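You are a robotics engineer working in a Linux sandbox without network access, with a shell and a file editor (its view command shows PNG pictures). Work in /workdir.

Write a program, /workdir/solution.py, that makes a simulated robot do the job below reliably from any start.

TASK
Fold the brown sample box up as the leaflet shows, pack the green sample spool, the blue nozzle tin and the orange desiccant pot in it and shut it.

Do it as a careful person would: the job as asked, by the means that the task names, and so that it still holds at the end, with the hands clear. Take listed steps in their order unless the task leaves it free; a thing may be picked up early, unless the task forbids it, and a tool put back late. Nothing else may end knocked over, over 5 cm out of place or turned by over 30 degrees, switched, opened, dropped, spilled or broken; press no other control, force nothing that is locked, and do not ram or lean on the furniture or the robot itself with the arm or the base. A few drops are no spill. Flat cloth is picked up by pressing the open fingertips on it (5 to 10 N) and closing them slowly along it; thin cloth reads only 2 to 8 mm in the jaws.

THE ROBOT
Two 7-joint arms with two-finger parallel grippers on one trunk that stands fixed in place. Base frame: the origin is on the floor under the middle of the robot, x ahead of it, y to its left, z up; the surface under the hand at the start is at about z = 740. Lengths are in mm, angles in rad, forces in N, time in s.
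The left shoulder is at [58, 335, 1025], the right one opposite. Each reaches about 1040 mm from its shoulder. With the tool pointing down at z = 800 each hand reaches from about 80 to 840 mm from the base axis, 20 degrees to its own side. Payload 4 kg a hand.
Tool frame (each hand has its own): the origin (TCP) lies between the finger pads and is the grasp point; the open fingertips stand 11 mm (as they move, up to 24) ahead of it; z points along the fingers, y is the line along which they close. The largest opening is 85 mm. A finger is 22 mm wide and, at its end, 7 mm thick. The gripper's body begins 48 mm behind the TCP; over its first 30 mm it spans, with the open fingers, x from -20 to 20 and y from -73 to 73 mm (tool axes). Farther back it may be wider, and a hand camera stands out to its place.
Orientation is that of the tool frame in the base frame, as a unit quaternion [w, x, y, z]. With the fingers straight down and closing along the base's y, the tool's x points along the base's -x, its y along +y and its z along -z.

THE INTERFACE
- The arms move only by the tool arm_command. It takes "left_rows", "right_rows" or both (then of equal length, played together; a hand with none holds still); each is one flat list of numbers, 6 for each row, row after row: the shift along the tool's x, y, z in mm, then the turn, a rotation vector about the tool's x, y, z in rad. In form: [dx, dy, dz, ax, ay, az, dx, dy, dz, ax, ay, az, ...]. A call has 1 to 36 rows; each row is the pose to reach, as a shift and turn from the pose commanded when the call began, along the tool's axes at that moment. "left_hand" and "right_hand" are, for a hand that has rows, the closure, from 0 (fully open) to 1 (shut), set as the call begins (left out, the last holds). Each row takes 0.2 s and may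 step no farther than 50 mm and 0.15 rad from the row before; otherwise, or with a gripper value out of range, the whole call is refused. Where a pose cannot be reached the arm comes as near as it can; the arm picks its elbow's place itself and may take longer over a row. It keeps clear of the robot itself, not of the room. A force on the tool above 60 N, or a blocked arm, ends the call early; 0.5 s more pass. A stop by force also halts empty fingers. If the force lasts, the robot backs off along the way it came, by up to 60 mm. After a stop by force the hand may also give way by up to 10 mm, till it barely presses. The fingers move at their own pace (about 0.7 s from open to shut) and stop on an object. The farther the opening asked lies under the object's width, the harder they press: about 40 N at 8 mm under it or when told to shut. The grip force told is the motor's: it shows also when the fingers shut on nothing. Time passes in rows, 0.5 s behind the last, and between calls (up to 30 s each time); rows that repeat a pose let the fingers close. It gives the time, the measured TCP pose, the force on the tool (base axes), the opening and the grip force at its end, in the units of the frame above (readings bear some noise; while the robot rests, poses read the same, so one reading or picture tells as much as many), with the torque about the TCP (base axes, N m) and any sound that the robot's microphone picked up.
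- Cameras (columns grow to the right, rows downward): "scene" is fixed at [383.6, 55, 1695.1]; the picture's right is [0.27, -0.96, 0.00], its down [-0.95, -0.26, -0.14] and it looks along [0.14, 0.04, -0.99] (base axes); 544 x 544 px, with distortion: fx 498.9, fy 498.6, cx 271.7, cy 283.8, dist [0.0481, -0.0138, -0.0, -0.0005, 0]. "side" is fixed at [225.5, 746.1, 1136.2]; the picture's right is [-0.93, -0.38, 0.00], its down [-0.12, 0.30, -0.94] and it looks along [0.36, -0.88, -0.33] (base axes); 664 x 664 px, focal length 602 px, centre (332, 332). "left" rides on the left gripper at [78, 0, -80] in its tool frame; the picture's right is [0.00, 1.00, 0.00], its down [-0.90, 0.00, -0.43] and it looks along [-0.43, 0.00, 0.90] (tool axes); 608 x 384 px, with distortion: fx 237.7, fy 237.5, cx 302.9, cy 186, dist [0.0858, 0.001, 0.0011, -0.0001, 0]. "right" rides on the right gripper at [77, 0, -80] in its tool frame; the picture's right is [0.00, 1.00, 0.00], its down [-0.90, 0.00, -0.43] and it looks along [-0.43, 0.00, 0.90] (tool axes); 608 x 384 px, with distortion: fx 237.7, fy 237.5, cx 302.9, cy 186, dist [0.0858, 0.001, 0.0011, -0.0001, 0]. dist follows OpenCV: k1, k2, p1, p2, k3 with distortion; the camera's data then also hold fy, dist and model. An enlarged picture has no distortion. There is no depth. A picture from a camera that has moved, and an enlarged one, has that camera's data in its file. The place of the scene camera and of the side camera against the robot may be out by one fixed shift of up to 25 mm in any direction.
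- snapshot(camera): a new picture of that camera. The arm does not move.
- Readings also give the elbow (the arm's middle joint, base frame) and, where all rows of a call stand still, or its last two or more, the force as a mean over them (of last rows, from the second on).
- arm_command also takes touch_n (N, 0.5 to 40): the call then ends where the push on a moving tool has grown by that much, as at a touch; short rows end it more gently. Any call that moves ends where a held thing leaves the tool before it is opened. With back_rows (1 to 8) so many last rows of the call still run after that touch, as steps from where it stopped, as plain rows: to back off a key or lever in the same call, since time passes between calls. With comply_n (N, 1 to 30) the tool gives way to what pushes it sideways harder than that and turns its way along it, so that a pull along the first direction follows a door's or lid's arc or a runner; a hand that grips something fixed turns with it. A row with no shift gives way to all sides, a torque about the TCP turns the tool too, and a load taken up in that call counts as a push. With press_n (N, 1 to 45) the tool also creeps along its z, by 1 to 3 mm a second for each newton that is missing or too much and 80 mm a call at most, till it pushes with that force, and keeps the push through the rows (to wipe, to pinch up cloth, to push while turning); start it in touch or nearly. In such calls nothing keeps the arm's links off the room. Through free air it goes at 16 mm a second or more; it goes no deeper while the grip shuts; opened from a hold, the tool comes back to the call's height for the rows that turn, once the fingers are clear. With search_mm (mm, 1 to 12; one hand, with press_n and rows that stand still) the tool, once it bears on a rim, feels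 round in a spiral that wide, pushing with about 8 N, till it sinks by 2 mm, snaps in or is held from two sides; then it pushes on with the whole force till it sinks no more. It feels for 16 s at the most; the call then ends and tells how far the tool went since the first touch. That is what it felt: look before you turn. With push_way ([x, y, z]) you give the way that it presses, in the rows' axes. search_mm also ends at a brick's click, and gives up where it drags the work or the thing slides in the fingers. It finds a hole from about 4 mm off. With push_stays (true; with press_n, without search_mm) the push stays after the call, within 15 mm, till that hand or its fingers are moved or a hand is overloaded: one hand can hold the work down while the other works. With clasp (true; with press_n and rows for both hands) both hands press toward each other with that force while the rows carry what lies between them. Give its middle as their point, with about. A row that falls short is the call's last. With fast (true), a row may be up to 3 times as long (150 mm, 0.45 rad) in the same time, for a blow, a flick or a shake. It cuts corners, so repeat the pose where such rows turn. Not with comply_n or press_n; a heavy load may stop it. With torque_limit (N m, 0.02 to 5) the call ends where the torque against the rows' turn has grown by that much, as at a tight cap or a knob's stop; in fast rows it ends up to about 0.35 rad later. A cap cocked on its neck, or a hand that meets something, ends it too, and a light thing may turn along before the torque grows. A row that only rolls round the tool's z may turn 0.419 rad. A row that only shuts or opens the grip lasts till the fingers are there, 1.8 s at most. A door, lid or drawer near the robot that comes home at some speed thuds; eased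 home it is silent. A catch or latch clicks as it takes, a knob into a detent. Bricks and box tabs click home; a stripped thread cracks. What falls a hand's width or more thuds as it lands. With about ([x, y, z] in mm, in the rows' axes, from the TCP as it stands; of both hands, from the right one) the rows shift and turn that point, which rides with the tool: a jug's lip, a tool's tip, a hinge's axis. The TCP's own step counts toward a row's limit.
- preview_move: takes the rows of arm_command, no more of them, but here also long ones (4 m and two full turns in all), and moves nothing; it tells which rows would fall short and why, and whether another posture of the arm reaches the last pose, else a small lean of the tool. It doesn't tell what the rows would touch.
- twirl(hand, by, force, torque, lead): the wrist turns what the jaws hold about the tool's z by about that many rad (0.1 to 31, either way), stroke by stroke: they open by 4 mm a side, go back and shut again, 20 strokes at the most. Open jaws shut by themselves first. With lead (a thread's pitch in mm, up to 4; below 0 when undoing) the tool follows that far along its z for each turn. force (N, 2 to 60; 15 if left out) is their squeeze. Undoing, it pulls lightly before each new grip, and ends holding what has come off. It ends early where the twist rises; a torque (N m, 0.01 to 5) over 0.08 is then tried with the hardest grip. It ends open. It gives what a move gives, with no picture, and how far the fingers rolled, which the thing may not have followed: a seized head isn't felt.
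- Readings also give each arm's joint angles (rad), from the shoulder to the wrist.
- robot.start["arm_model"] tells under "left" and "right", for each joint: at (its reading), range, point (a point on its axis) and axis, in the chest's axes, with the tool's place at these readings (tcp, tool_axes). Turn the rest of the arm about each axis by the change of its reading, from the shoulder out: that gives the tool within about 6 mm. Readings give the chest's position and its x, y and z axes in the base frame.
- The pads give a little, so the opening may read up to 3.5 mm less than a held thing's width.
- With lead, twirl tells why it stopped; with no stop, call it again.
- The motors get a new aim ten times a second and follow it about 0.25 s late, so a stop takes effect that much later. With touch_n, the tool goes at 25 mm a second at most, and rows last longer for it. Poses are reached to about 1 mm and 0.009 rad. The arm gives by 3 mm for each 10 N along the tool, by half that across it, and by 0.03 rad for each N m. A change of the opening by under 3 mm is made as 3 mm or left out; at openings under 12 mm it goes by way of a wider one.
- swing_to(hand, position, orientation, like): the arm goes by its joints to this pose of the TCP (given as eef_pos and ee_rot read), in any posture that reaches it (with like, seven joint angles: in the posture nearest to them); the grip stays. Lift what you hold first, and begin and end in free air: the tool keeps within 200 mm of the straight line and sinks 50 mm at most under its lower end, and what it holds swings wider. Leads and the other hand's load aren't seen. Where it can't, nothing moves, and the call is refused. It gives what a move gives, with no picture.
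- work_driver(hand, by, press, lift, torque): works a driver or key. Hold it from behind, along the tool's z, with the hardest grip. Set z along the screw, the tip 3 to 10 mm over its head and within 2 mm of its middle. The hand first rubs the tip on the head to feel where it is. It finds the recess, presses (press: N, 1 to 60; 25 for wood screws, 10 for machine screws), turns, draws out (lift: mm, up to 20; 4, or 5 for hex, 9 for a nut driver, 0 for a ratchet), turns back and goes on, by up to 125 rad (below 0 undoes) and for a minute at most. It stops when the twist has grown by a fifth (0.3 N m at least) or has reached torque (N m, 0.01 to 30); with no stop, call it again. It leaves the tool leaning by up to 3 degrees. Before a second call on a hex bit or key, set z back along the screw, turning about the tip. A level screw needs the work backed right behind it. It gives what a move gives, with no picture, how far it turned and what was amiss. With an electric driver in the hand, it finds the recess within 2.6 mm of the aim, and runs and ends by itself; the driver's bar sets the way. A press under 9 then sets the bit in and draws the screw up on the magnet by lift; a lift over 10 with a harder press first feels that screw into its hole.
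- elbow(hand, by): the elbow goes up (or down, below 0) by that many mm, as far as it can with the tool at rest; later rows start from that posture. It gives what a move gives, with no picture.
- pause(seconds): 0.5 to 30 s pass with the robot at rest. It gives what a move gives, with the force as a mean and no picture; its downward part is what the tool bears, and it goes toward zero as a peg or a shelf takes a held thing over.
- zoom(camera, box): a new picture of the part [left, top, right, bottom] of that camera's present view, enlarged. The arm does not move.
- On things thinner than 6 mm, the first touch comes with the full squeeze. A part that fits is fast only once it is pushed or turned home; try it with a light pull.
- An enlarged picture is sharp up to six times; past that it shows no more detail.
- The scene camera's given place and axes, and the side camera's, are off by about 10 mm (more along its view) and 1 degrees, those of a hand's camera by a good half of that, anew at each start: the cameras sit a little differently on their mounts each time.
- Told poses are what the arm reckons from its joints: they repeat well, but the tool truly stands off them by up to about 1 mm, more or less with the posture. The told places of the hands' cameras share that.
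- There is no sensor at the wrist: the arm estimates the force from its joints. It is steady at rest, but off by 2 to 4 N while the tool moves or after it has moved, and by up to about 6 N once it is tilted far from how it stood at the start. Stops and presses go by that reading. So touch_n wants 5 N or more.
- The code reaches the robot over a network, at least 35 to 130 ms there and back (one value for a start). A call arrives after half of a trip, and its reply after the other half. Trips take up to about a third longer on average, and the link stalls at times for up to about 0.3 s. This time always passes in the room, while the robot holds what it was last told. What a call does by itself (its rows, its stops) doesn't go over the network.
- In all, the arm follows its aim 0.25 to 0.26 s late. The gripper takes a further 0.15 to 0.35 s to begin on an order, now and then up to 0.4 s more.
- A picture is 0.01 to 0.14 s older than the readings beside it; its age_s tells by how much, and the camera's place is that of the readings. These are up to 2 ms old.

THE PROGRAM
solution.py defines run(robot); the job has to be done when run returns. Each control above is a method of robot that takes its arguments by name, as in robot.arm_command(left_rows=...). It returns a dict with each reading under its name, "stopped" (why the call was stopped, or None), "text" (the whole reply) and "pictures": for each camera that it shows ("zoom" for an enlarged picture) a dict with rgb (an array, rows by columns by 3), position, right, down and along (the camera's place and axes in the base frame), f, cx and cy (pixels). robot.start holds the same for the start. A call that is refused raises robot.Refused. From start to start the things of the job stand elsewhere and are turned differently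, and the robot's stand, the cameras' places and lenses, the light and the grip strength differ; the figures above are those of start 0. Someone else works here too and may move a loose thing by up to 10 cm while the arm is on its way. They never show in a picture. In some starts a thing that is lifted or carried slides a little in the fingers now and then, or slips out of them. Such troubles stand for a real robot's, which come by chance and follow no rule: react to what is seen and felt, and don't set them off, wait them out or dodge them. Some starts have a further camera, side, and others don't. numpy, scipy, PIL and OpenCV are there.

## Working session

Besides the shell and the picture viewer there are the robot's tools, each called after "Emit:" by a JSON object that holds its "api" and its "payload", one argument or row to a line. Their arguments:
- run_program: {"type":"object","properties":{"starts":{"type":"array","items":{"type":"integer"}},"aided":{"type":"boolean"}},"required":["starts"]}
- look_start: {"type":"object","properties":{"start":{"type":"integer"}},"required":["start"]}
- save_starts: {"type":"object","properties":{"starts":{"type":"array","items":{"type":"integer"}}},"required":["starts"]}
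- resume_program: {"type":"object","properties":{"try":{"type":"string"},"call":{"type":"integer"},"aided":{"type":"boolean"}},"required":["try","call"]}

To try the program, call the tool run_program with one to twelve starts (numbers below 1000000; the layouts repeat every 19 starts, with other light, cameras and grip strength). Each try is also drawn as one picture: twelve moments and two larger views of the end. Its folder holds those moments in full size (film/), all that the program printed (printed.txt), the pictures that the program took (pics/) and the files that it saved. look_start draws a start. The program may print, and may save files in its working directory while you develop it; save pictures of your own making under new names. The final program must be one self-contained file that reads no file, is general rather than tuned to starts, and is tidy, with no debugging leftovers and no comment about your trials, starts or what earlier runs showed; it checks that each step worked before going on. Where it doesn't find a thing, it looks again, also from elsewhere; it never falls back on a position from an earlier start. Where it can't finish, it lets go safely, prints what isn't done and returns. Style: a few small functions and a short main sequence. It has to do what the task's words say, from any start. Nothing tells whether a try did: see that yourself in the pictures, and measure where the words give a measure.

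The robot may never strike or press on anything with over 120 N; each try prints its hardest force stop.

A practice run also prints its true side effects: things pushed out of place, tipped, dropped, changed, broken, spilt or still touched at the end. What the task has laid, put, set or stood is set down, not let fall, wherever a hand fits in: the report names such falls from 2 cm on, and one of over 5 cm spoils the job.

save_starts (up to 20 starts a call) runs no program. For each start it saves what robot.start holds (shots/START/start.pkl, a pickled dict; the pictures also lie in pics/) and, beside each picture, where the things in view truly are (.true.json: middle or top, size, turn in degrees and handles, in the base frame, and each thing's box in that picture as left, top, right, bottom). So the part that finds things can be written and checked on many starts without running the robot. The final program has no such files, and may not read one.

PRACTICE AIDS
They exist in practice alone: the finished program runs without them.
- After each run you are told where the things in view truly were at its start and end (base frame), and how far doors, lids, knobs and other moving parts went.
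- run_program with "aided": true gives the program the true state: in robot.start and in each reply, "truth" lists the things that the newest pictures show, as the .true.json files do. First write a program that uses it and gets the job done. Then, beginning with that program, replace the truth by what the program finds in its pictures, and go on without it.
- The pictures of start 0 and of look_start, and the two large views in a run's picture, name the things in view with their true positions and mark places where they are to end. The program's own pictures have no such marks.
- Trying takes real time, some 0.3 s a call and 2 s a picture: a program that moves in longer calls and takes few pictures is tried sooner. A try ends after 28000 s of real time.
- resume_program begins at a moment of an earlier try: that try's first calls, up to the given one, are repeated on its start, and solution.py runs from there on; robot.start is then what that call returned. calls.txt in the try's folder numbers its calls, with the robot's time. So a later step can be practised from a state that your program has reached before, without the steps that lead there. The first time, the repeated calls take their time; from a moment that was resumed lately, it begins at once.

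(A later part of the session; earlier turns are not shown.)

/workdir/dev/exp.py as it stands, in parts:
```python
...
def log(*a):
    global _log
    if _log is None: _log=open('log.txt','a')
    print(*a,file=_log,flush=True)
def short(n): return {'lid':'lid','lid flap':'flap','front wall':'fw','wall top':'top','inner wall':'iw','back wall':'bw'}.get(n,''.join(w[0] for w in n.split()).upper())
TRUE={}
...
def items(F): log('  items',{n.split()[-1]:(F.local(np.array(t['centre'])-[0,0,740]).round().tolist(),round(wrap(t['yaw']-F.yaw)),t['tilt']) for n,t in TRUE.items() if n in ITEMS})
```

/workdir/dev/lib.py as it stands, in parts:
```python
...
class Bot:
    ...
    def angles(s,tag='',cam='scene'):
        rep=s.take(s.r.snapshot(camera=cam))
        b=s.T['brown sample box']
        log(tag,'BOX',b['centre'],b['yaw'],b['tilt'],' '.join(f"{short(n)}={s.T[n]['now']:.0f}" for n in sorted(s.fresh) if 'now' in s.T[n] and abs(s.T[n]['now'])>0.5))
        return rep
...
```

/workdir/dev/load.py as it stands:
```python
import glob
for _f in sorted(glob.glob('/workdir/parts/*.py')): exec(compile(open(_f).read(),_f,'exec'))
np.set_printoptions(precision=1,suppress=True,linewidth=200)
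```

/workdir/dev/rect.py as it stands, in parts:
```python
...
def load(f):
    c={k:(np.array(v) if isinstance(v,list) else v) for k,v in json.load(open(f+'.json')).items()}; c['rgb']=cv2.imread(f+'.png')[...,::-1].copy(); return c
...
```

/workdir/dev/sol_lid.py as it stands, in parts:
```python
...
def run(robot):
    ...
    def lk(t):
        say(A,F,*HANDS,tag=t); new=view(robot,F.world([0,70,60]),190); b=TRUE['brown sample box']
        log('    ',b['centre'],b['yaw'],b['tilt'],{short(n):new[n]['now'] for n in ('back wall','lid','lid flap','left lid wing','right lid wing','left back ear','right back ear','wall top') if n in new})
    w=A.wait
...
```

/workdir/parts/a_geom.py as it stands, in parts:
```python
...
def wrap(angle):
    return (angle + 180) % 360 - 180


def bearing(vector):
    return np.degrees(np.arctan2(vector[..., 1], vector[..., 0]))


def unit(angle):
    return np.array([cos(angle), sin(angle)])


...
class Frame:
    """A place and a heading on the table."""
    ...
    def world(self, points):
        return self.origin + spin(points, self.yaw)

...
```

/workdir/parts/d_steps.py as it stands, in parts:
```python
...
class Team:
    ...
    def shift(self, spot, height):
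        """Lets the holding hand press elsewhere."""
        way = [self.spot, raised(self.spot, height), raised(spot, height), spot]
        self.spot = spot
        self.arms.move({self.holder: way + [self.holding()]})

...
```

View /tmp/a.png

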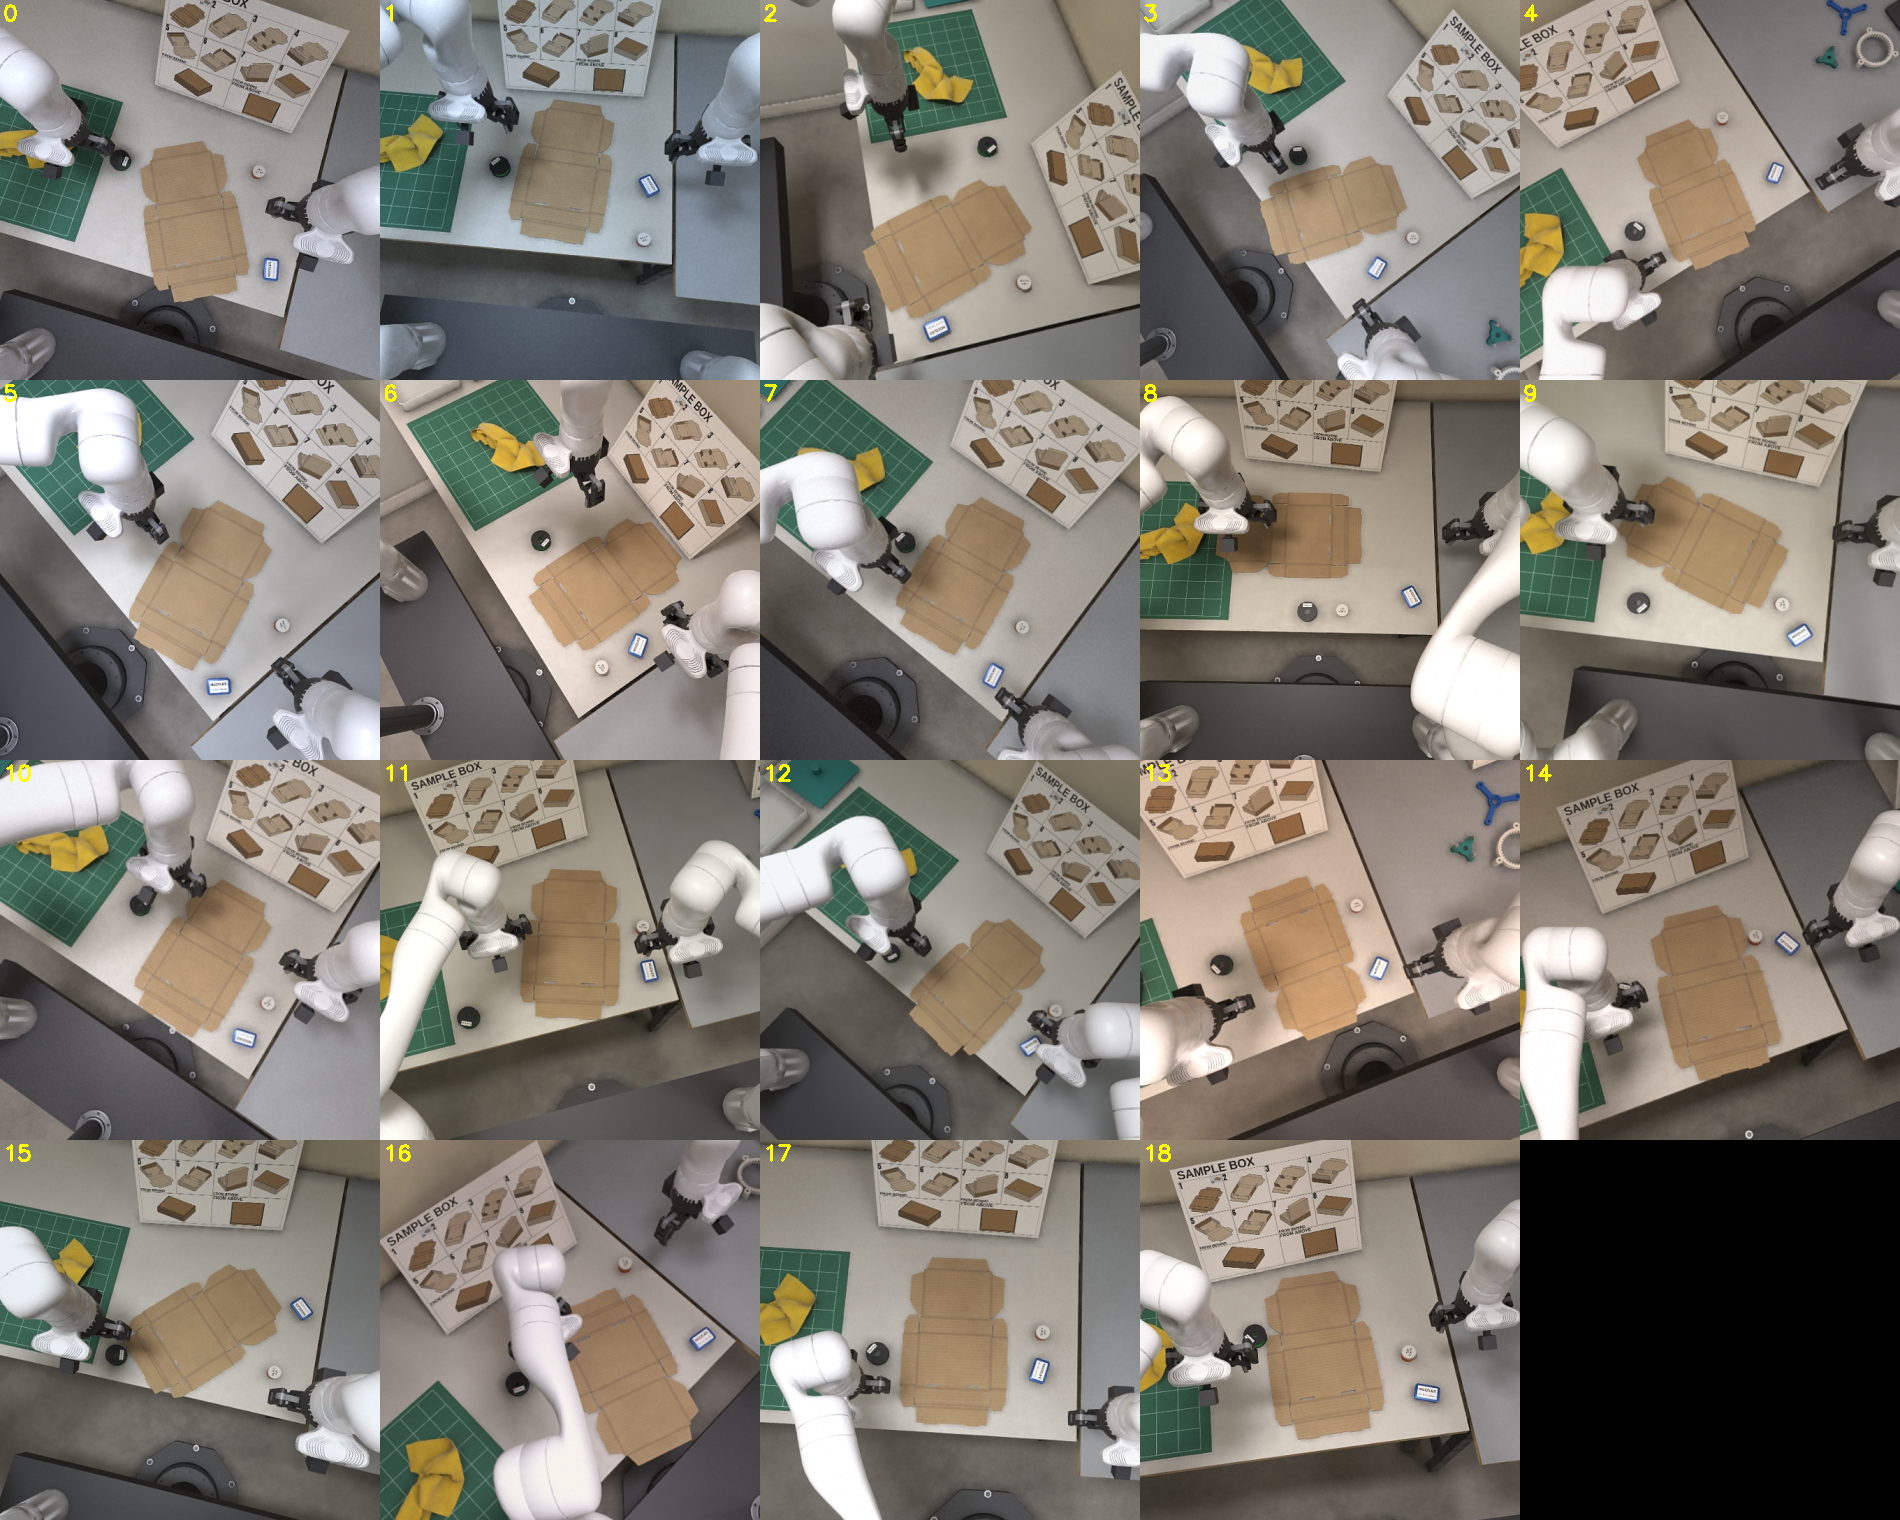

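Emit:
{"api": "save_starts", "payload": {
  "starts": [19,20,21,22,23,24,25,26,27,28,29,30,31,32,33,34,35,36,37]
}}

```text
shots/19: start.pkl, pics/000_scene.true.json, pics/000_right.true.json, pics/000_left.true.json, pics/000_side.true.json
shots/20: start.pkl, pics/000_scene.true.json, pics/000_right.true.json, pics/000_left.true.json, pics/000_side.true.json
shots/21: start.pkl, pics/000_scene.true.json, pics/000_right.true.json, pics/000_left.true.json, pics/000_side.true.json
shots/22: start.pkl, pics/000_scene.true.json, pics/000_right.true.json, pics/000_left.true.json, pics/000_side.true.json
shots/23: start.pkl, pics/000_scene.true.json, pics/000_right.true.json, pics/000_left.true.json, pics/000_side.true.json
shots/24: start.pkl, pics/000_scene.true.json, pics/000_right.true.json, pics/000_left.true.json, pics/000_side.true.json
shots/25: start.pkl, pics/000_scene.true.json, pics/000_right.true.json, pics/000_left.true.json, pics/000_side.true.json
shots/26: start.pkl, pics/000_scene.true.json, pics/000_right.true.json, pics/000_left.true.json, pics/000_side.true.json
shots/27: start.pkl, pics/000_scene.true.json, pics/000_right.true.json, pics/000_left.true.json, pics/000_side.true.json
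shots/28: start.pkl, pics/000_scene.true.json, pics/000_right.true.json, pics/000_left.true.json, pics/000_side.true.json
shots/29: start.pkl, pics/000_scene.true.json, pics/000_right.true.json, pics/000_left.true.json, pics/000_side.true.json
shots/30: start.pkl, pics/000_scene.true.json, pics/000_right.true.json, pics/000_left.true.json, pics/000_side.true.json
shots/31: start.pkl, pics/000_scene.true.json, pics/000_right.true.json, pics/000_left.true.json, pics/000_side.true.json
shots/32: start.pkl, pics/000_scene.true.json, pics/000_right.true.json, pics/000_left.true.json, pics/000_side.true.json
shots/33: start.pkl, pics/000_scene.true.json, pics/000_right.true.json, pics/000_left.true.json, pics/000_side.true.json
shots/34: start.pkl, pics/000_scene.true.json, pics/000_right.true.json, pics/000_left.true.json, pics/000_side.true.json
shots/35: start.pkl, pics/000_scene.true.json, pics/000_right.true.json, pics/000_left.true.json, pics/000_side.true.json
shots/36: start.pkl, pics/000_scene.true.json, pics/000_right.true.json, pics/000_left.true.json, pics/000_side.true.json
shots/37: start.pkl, pics/000_scene.true.json, pics/000_right.true.json, pics/000_left.true.json, pics/000_side.true.json
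```

```bash
cd /workdir; cat runs/060_start14/pics/005_scene.json runs/060_start14/pics/006_zoom.json | tr -d ' \n'; echo; ls runs/060_start14/pics | tr '\n' ' '; python - <<'E'
import json,os,pickle,numpy as np
for i in range(19):
  o=[]
  for j in (i,i+19):
    T={t['name']:t for c in ('scene','left','right','side') for t in (json.load(open(f'shots/{j}/pics/000_{c}.true.json'))['things'] if os.path.exists(f'shots/{j}/pics/000_{c}.true.json') else [])}
    c=json.load(open(f'shots/{j}/pics/000_scene.json')); b=T['brown sample box']
    o.append(f"{j} f{c['f']:.0f} {[round(x) for x in c['position']]} {[round(x) for x in b['centre']]} {b['yaw']}")
  print(' | '.join(o))
s=pickle.load(open('shots/19/start.pkl','rb')); print({k:(v.shape if k=='rgb' else v) for k,v in s['pictures']['left'].items()})
E
```

```text
{"position":[205.7,127.8,1979.5],"right":[-0.3375,-0.9413,0.0],"down":[-0.882,0.3163,-0.3493],"along":[0.3288,-0.1179,-0.937],"f":748.9,"cx":271.7,"cy":283.8,"fy":748.3,"dist":[0.0481,-0.0138,-0.0,-0.0005,0],"model":"radial","age_s":0.024}{"position":[205.7,127.8,1979.5],"right":[-0.3375,-0.9413,0.0],"down":[-0.882,0.3163,-0.3493],"along":[0.3288,-0.1179,-0.937],"f":1407.0,"cx":282.5,"cy":189.3,"age_s":0.034}
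000_left.json 000_left.png 000_right.json 000_right.png 000_scene.json 000_scene.png 000_side.json 000_side.png 004_scene.json 004_scene.png 005_scene.json 005_scene.png 006_zoom.json 006_zoom.png 007_zoom.json 007_zoom.png 008_zoom.json 008_zoom.png 009_zoom.json 009_zoom.png 010_zoom.json 010_zoom.png 011_zoom.json 011_zoom.png 012_zoom.json 012_zoom.png 0 f499 [384, 55, 1695] [439, 18, 741] -63.0 | 19 f551 [378, -66, 1686] [439, 18, 741] -63.0
1 f518 [149, -25, 1675] [498, 44, 741] -94.0 | 20 f441 [326, -121, 1718] [498, 44, 741] -94.0
2 f488 [545, -196, 1647] [543, 23, 741] -74.0 | 21 f511 [487, -33, 1675] [543, 23, 741] -74.0
3 f457 [496, -83, 1701] [520, 39, 741] -109.0 | 22 f547 [426, -50, 1691] [520, 38, 741] -109.0
4 f485 [499, 30, 1735] [580, -11, 741] -98.0 | 23 f608 [393, -10, 1731] [580, -11, 741] -98.0
5 f533 [460, -80, 1714] [512, -54, 741] -69.0 | 24 f554 [450, -28, 1706] [512, -54, 741] -69.0
6 f517 [264, -147, 1714] [473, 43, 741] -88.0 | 25 f459 [315, 11, 1762] [473, 43, 741] -88.0
7 f495 [497, -47, 1703] [601, -5, 741] -81.0 | 26 f508 [539, -106, 1697] [601, -5, 741] -81.0
8 f501 [284, -60, 1733] [595, 10, 742] 0.0 | 27 f749 [72, -91, 2024] [595, 10, 742] 0.0
9 f539 [342, 127, 1724] [507, 125, 741] -20.0 | 28 f566 [147, -7, 1660] [507, 125, 741] -20.0
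10 f499 [311, -64, 1684] [417, 4, 741] -88.0 | 29 f749 [95, -231, 1963] [417, 4, 741] -88.0
11 f707 [174, 52, 2037] [530, -15, 741] -107.0 | 30 f749 [82, -32, 2004] [530, -15, 741] -107.0
12 f490 [362, 36, 1746] [520, 80, 741] -94.0 | 31 f724 [160, -137, 2043] [520, 80, 741] -94.0
13 f513 [466, 65, 1719] [610, 81, 741] 90.0 | 32 f528 [393, -150, 1684] [610, 81, 741] 90.0
14 f749 [206, 128, 1980] [509, 13, 741] -95.0 | 33 f567 [324, -8, 1657] [509, 13, 741] -95.0
15 f508 [391, 1, 1719] [565, 90, 741] -135.0 | 34 f749 [145, 18, 2009] [565, 90, 741] -135.0
16 f749 [218, 322, 1982] [452, -24, 741] 71.0 | 35 f587 [278, -79, 1684] [452, -24, 741] 71.0
17 f749 [388, 119, 2029] [584, 142, 741] -89.0 | 36 f488 [479, -48, 1654] [584, 142, 741] -89.0
18 f749 [125, 126, 1954] [546, 101, 741] -88.0 | 37 f513 [470, -78, 1680] [546, 101, 741] -88.0
{'position': array([ 486. ,  277.8, 1055.7]), 'right': array([-2.4e-03,  1.0e+00,  1.0e-04]), 'down': array([0.902 , 0.0021, 0.4317]), 'along': array([ 0.4317,  0.0011, -0.902 ]), 'f': 237.7, 'cx': 302.9, 'cy': 186.0, 'fy': 237.5, 'dist': array([ 0.0858,  0.001 ,  0.0011, -0.0001,  0.    ]), 'model': 'radial', 'age_s': 0.031, 'rgb': (384, 608, 3)}
```

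```bash
cd /workdir; cat > parts/c_sight.py <<'E'
# ---------------------------------------------------------------- the shapes

# Each panel's parent, the way it points from its crease, and its outline, flat, from that crease on.
# The middle panels are given by their right half, the paired ones by the right one.
MIDDLE = {'floor': (None, 90, [(91.5, -69), (91.5, 69)]),
          'front wall': ('floor', -90, [(92.5, -69), (92.5, -110.1)]),
          'wall top': ('front wall', -90, [(88.3, -110.1), (88, -116.9)]),
          'inner wall': ('wall top', -90, [(88, -116.9), (85.5, -155)]),
          'back wall': ('floor', 90, [(91.3, 69), (91.3, 110.2)]),
          'lid': ('back wall', 90, [(87, 110.2), (87, 238)]),
          'flap': ('lid', 90, [(81.5, 238), (70.5, 270.3)])}
PAIRED = {'side': ('floor', 0, [(91.5, -65.7), (132.3, -65.7), (132.3, 65.7), (91.5, 65.7)]),
          'front ear': ('side', -90, [(94.4, -65.7), (94.4, -117.5), (120, -117.5), (130.3, -97.5), (130.3, -65.7)]),
          'back ear': ('side', 90, [(94.4, 65.7), (94.4, 113.5), (121, 113.5), (130.3, 94), (130.3, 65.7)]),
          'wing': ('lid', 0, [(87, 116.2), (93, 117.5), (100, 123), (113, 141), (119, 153), (119, 219), (87, 231)]),
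          'tab': ('inner wall', -90, [(33, -155), (35, -157.6), (65, -157.6), (67, -155)])}
SIDES = {'left': -1, 'right': 1}
PANELS = {name: (parent, way, np.vstack([half, np.flipud(half) * [-1, 1]])) for name, (parent, way, half) in MIDDLE.items()}
PANELS.update({f'{hand} {name}': (parent if parent in MIDDLE else f'{hand} {parent}', 90 + side * (way - 90),
                                  np.multiply(outline, [side, 1]))
               for name, (parent, way, outline) in PAIRED.items() for hand, side in SIDES.items()})


def prism(outline, low, high):
    return np.array([np.c_[outline, np.full(len(outline), z)] for z in (low, high)])


def folded(bends):
    """The corners of each panel's two faces in the box frame, when the creases are bent by these angles."""
    panels = {}
    for name, (_, _, outline) in PANELS.items():
        corners, link = prism(outline, 0, 3), name
        while link:
            parent, way, (root, *_) = PANELS[link]
            turn = Rotation.from_rotvec(np.r_[unit(way - 90), 0] * bends.get(link, 0), degrees=True).as_matrix()
            corners, link = (corners - [*root, 1.5]) @ turn.T + [*root, 1.5], parent
        panels[name] = corners
    return panels


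def disc(radius):
    return radius * unit(np.arange(0, 360, 15)).T


def oblong(length, width):
    return np.array([(1, 1), (-1, 1), (-1, -1), (1, -1)]) * [length / 2, width / 2]


# ---------------------------------------------------------------- pictures

class View:
    """A picture, with its colours taken against the table's.  Error is how far its camera is off, turn and shift."""

    def __init__(self, picture, error):
        self.picture, self.error = picture, error
        red, green, blue = np.log(cv2.GaussianBlur(picture['rgb'].astype(np.float32), (0, 0), 0.7) + 6).transpose(2, 0, 1)
        tones = np.array([red - blue, green - (red + blue) / 2, green])
        bright = tones[2] > np.percentile(tones[2], 55)
        plain = bright & (tones[0] < np.percentile(tones[0][bright], 60))
        self.warm, self.green, self.light = tones - np.median(tones[:, plain], axis=1)[:, None, None]

    def camera(self):
        axes = np.array([self.picture[k] for k in ('right', 'down', 'along')])
        return (self.picture['position'] - [0, 0, TABLE] + self.error[3:] @ axes,
                Rotation.from_rotvec(self.error[:3], degrees=True).as_matrix() @ axes)

    def pixels(self, points):
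        position, axes = self.camera()
        x, y, depth = np.moveaxis((points - position) @ axes.T, -1, 0)
        x, y = x / np.maximum(depth, 1), y / np.maximum(depth, 1)
        k1, k2, p1, p2, k3 = self.picture.get('dist', [0] * 5)
        r = np.minimum(x * x + y * y, 3)
        gain = 1 + r * (k1 + r * (k2 + r * k3))
        x, y = x * gain + 2 * p1 * x * y + p2 * (r + 2 * x * x), y * gain + 2 * p2 * x * y + p1 * (r + 2 * y * y)
        return np.stack([self.picture['cx'] + self.picture['f'] * x,
                         self.picture['cy'] + self.picture.get('fy', self.picture['f']) * y], -1)

    def shadow(self, points):
        """The places on the table that these points hide."""
        position = self.camera()[0]
        return (position + (points - position) * position[2] / (position[2] - points[..., 2:]))[..., :2]

    def plan(self, image, middle, reach, grain):
        """The image laid flat on the table round middle, x along its rows; NaN where it ends."""
        steps = grain * np.arange(-(reach // grain), reach // grain + 1)
        x, y = np.meshgrid(middle[0] + steps, middle[1] + steps)
        return sample(image, self.pixels(np.stack([x, y, 0 * x], -1)))

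    def card(self):
        return ramp(self.warm, 0.14, 0.32) * ramp(self.warm, 1.15, 0.95) * ramp(self.light, -1.9, -1.5)


def ramp(values, none, full):
    return np.clip((values - none) / (full - none), 0, 1)


def sample(image, pixels):
    return cv2.remap(image, pixels.astype(np.float32), None, cv2.INTER_LINEAR, borderValue=np.nan)


def paint(canvas, corners, value):
    hull = cv2.convexHull(np.int32(np.round(corners.reshape(-1, 2) * 16)))
    cv2.fillConvexPoly(canvas, hull, value, shift=4)


def stencil(view, frame, solids, reach, grain):
    """How (corners, weight) solids look on the table, drawn one over the other, with a rim that weighs -1."""
    half = int(reach // grain)
    weights, cover = np.zeros((2, 2 * half + 1, 2 * half + 1), np.float32)
    for corners, weight in solids:
        outline = (view.shadow(frame.world(corners)) - frame.origin[:2]) / grain + half
        paint(weights, outline, weight)
        paint(cover, outline, 1)
    return weights + cover - cv2.dilate(cover, np.ones((3, 3)), iterations=int(reach / 16 // grain) + 2)


def match(view, likeness, solids, middle, stray, yaws, grain):
    """The frame within stray of middle in which the solids best cover the likeness, and how well, up to 1."""
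    reach = max(np.linalg.norm(corners, axis=-1).max() for corners, _ in solids) * 1.15 + 10
    plan = np.nan_to_num(2 * view.plan(likeness, middle, reach + stray, grain) - 1)
    found = []
    for yaw in yaws:
        weights = stencil(view, Frame(*middle[:2], yaw), solids, reach, grain)
        scores = cv2.matchTemplate(plan, weights, cv2.TM_CCORR) / (abs(weights).sum() + 1)
        _, score, _, place = cv2.minMaxLoc(scores)
        found.append((score, Frame(*middle[:2] + grain * np.subtract(place, len(scores) // 2), yaw)))
    return max(found, key=lambda entry: entry[0])[::-1]


def outline_hits(view, frame, panels, reach):
    """Points on the box's outline, the outward normal at each in the picture, and where along it the card ends."""
    cover = np.zeros(view.warm.shape, np.float32)
    points, aheads = [], []
    for corners in panels.values():
        paint(cover, view.pixels(frame.world(corners)), 1)
        for a, b in zip(corners.swapaxes(0, 1), np.roll(corners, -1, 1).swapaxes(0, 1)):
            length = np.linalg.norm(b[0] - a[0])
            for t in np.arange(3, length - 2, 5):
                points.append(a + (b - a) * t / length)
                aheads.append(points[-1][0] + (b - a)[0] / length)
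    points = np.array(points)
    faces = view.pixels(frame.world(points))
    normals = unit(bearing(view.pixels(frame.world(aheads)) - faces[:, 0]) + 90).T
    across = lambda image, middles, steps: sample(image, middles[:, None] + normals[:, None] * steps[:, None])
    beside = across(cover, faces.mean(1), np.array([-5, -3, 3, 5])) @ [0.5, 0.5, -0.5, -0.5]
    normals *= np.sign(beside)[:, None]
    outer = np.arange(len(points)), np.einsum('nfk,nk->nf', faces, normals).argmax(1)
    steps = np.arange(-reach - 1, reach + 1.1, 0.25)
    warm = across(np.clip(view.warm, -0.1, 0.7), faces[outer], steps)
    drop = np.nan_to_num(warm[:, :-8] - warm[:, 8:])
    peak = np.maximum(drop - 0.7 * drop.max(1, keepdims=True), 0)
    ends = peak @ steps[4:-4] / (peak.sum(1) + 1e-9)
    good = (abs(beside) > 0.9) & (drop.max(1) > 0.12) & (across(view.card(), faces[outer] + normals * ends[:, None], np.array([-3]))[:, 0] > 0.5)
    return points[outer][good], normals[good], (np.sum(faces[outer] * normals, 1) + ends)[good]


CAMERA_ERROR = np.array([1, 1, 1, 12, 12, 12])


def fit_box(views, frame, bends, errors=()):
    """The frame that lays the box's outline on the views, and how many points agree; errors are fitted with it."""
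    panels = folded(bends)

    def misses(guess):
        for error, values in zip(errors, guess[3:].reshape(-1, 6)):
            error[:] = values
        return np.concatenate([np.sum(view.pixels(Frame(*guess[:3]).world(points)) * normals, 1) - ends
                               for view, (points, normals, ends) in zip(views, hits)]
                              + [(guess[3:].reshape(-1, 6) / CAMERA_ERROR).ravel(), (guess[:3] - start) / 50])

    start = np.r_[frame.origin[:2], frame.yaw]
    guess = np.concatenate([start, *errors])
    for reach in (12, 8, 5, 3, 2) if errors else (5, 3, 2):
        hits = [outline_hits(view, Frame(*guess[:3]), panels, reach) for view in views]
        guess = least_squares(misses, guess, loss='soft_l1', f_scale=reach / 5).x
    return Frame(*guess[:3]), np.sum(abs(misses(guess)) < 1)
E
cat > /tmp/t.py <<'E'
import sys; sys.path.insert(0,'/workdir/dev')
from exp import *
import json,os,time
def T(j): return {t['name']:t for c in ('scene','left','right','side') for t in (json.load(open(f'/workdir/shots/{j}/pics/000_{c}.true.json'))['things'] if os.path.exists(f'/workdir/shots/{j}/pics/000_{c}.true.json') else [])}
for j in range(38):
    s=pickle.load(open(f'/workdir/shots/{j}/start.pkl','rb')); b=T(j)['brown sample box']; t=time.time()
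    v=View(s['pictures']['scene'],np.zeros(6)); sol=[(c,1) for c in folded({}).values()]
    F,sc=match(v,v.card(),sol,np.array([520,0.]),300,range(-180,180,4),6); t1=time.time()
    G,n=fit_box([v],F,{})
    m=v.plan(v.warm,b['centre'],40,4)
    print(j,f'{sc:.2f}',np.r_[F.origin[:2]-b['centre'][:2],wrap(F.yaw-b['yaw'])],np.r_[G.origin[:2]-b['centre'][:2],wrap(G.yaw-b['yaw'])],n,f'warm {np.nanmedian(m):.2f} t {t1-t:.1f} {time.time()-t1:.1f}')
E
python /tmp/t.py
```

```text
0 0.90 [-27.  30.  -1.] [-25.1  30.4  -1.4] 200 warm 0.37 t 0.2 0.0
1 0.90 [ 16. -14.  -2.] [ 14.9 -14.2  -0.8] 168 warm 0.38 t 0.2 0.0
2 0.93 [ -5. -17.  -2.] [ -9.1 -18.7  -0.4] 123 warm 0.36 t 0.2 0.0
3 0.87 [  0. -21.   1.] [  0.6 -17.7  -0.6] 76 warm 0.36 t 0.2 0.0
4 0.90 [24.  5.  2.] [26.6  5.2  0.8] 237 warm 0.36 t 0.2 0.0
5 0.93 [14. 36.  1.] [ 8.9 37.6 -0.3] 173 warm 0.36 t 0.2 0.0
6 0.92 [-13.  17.   0.] [-10.1  13.7   0.6] 245 warm 0.39 t 0.2 0.0
7 0.93 [ 3. 23. -3.] [ 0.3 21.1 -1.1] 184 warm 0.36 t 0.2 0.0
8 0.71 [21. -4.  0.] [20.7  0.1  0.2] 205 warm 0.46 t 0.2 0.0
9 0.89 [ 7. -5.  0.] [ 6.4 -7.4 -0.1] 237 warm 0.38 t 0.2 0.0
10 0.92 [13. -4.  0.] [11.  -5.9 -0. ] 202 warm 0.42 t 0.2 0.0
11 0.92 [  2. -21.  -1.] [  2.4 -23.5   0.4] 222 warm 0.44 t 0.2 0.0
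12 0.93 [ 6. 28. -2.] [ 4.1 25.2 -0.9] 216 warm 0.40 t 0.2 0.0
13 0.92 [18. 21.  2.] [15.5 19.9  0.1] 221 warm 0.40 t 0.2 0.0
14 0.89 [ -1. -13.  -1.] [  1.3 -14.1  -0.1] 219 warm 0.44 t 0.2 0.0
15 0.92 [ 15. -36.   3.] [ 15.5 -33.3   1.4] 178 warm 0.36 t 0.2 0.0
16 0.81 [-22. -24.  -3.] [-20.7 -16.4  -0.3] 136 warm 0.42 t 0.2 0.0
17 0.90 [ 26. -22.  -3.] [ 22.5 -22.7  -0.9] 251 warm 0.37 t 0.2 0.0
18 0.94 [ 28. -29.   0.] [ 21.1 -24.9  -1. ] 151 warm 0.37 t 0.2 0.0
19 0.91 [-9.  0. -1.] [-10.4  -1.9  -0.8] 220 warm 0.35 t 0.2 0.0
20 0.91 [-2. 10. -2.] [-4.2  9.  -0.3] 199 warm 0.44 t 0.2 0.0
21 0.92 [ 7.  1. -2.] [ 8.1 -1.8 -0.7] 230 warm 0.36 t 0.2 0.0
22 0.91 [-6. 10.  1.] [-5.3  8.9  0.5] 233 warm 0.35 t 0.2 0.0
23 0.90 [ 0. -1.  2.] [ 0.6 -0.8  0.1] 183 warm 0.36 t 0.2 0.0
24 0.95 [ 8. -6.  1.] [ 2.8 -6.9  0.5] 93 warm 0.36 t 0.2 0.0
25 0.94 [11.  5.  0.] [ 7.3  2.9 -0.7] 205 warm 0.42 t 0.2 0.0
26 0.88 [ 3. -1. -3.] [ 3.1 -3.6 -1.1] 217 warm 0.35 t 0.2 0.0
27 0.59 [-15. -16.   0.] [-15.3 -16.   -0. ] 172 warm 0.44 t 0.2 0.0
28 0.93 [-5. -5.  0.] [-7.7 -8.9  0.3] 255 warm 0.41 t 0.2 0.0
29 0.90 [13. -4.  0.] [10.7 -2.6 -0.1] 245 warm 0.42 t 0.2 0.0
30 0.86 [-10. -15.  -1.] [-14.  -16.    0.5] 243 warm 0.39 t 0.2 0.0
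31 0.90 [ 0. -2.  2.] [ 4.9 -2.8  0.1] 193 warm 0.37 t 0.2 0.0
32 0.93 [  6. -33.  -2.] [  7.7 -30.8  -0.8] 221 warm 0.45 t 0.2 0.0
33 0.92 [11.  5.  3.] [10.9  8.5  1.6] 221 warm 0.36 t 0.2 0.0
34 0.89 [ 27. -12.  -1.] [ 27.2 -10.1  -0.1] 122 warm 0.40 t 0.2 0.0
35 0.92 [  2. -24.   1.] [  5.3 -27.8  -1.1] 106 warm 0.37 t 0.2 0.0
36 0.92 [-10.  -4.   1.] [-11.   -2.7  -0.8] 195 warm 0.36 t 0.2 0.0
37 0.89 [-14.  25.   0.] [-11.6  25.6   0.5] 270 warm 0.34 t 0.2 0.0
```

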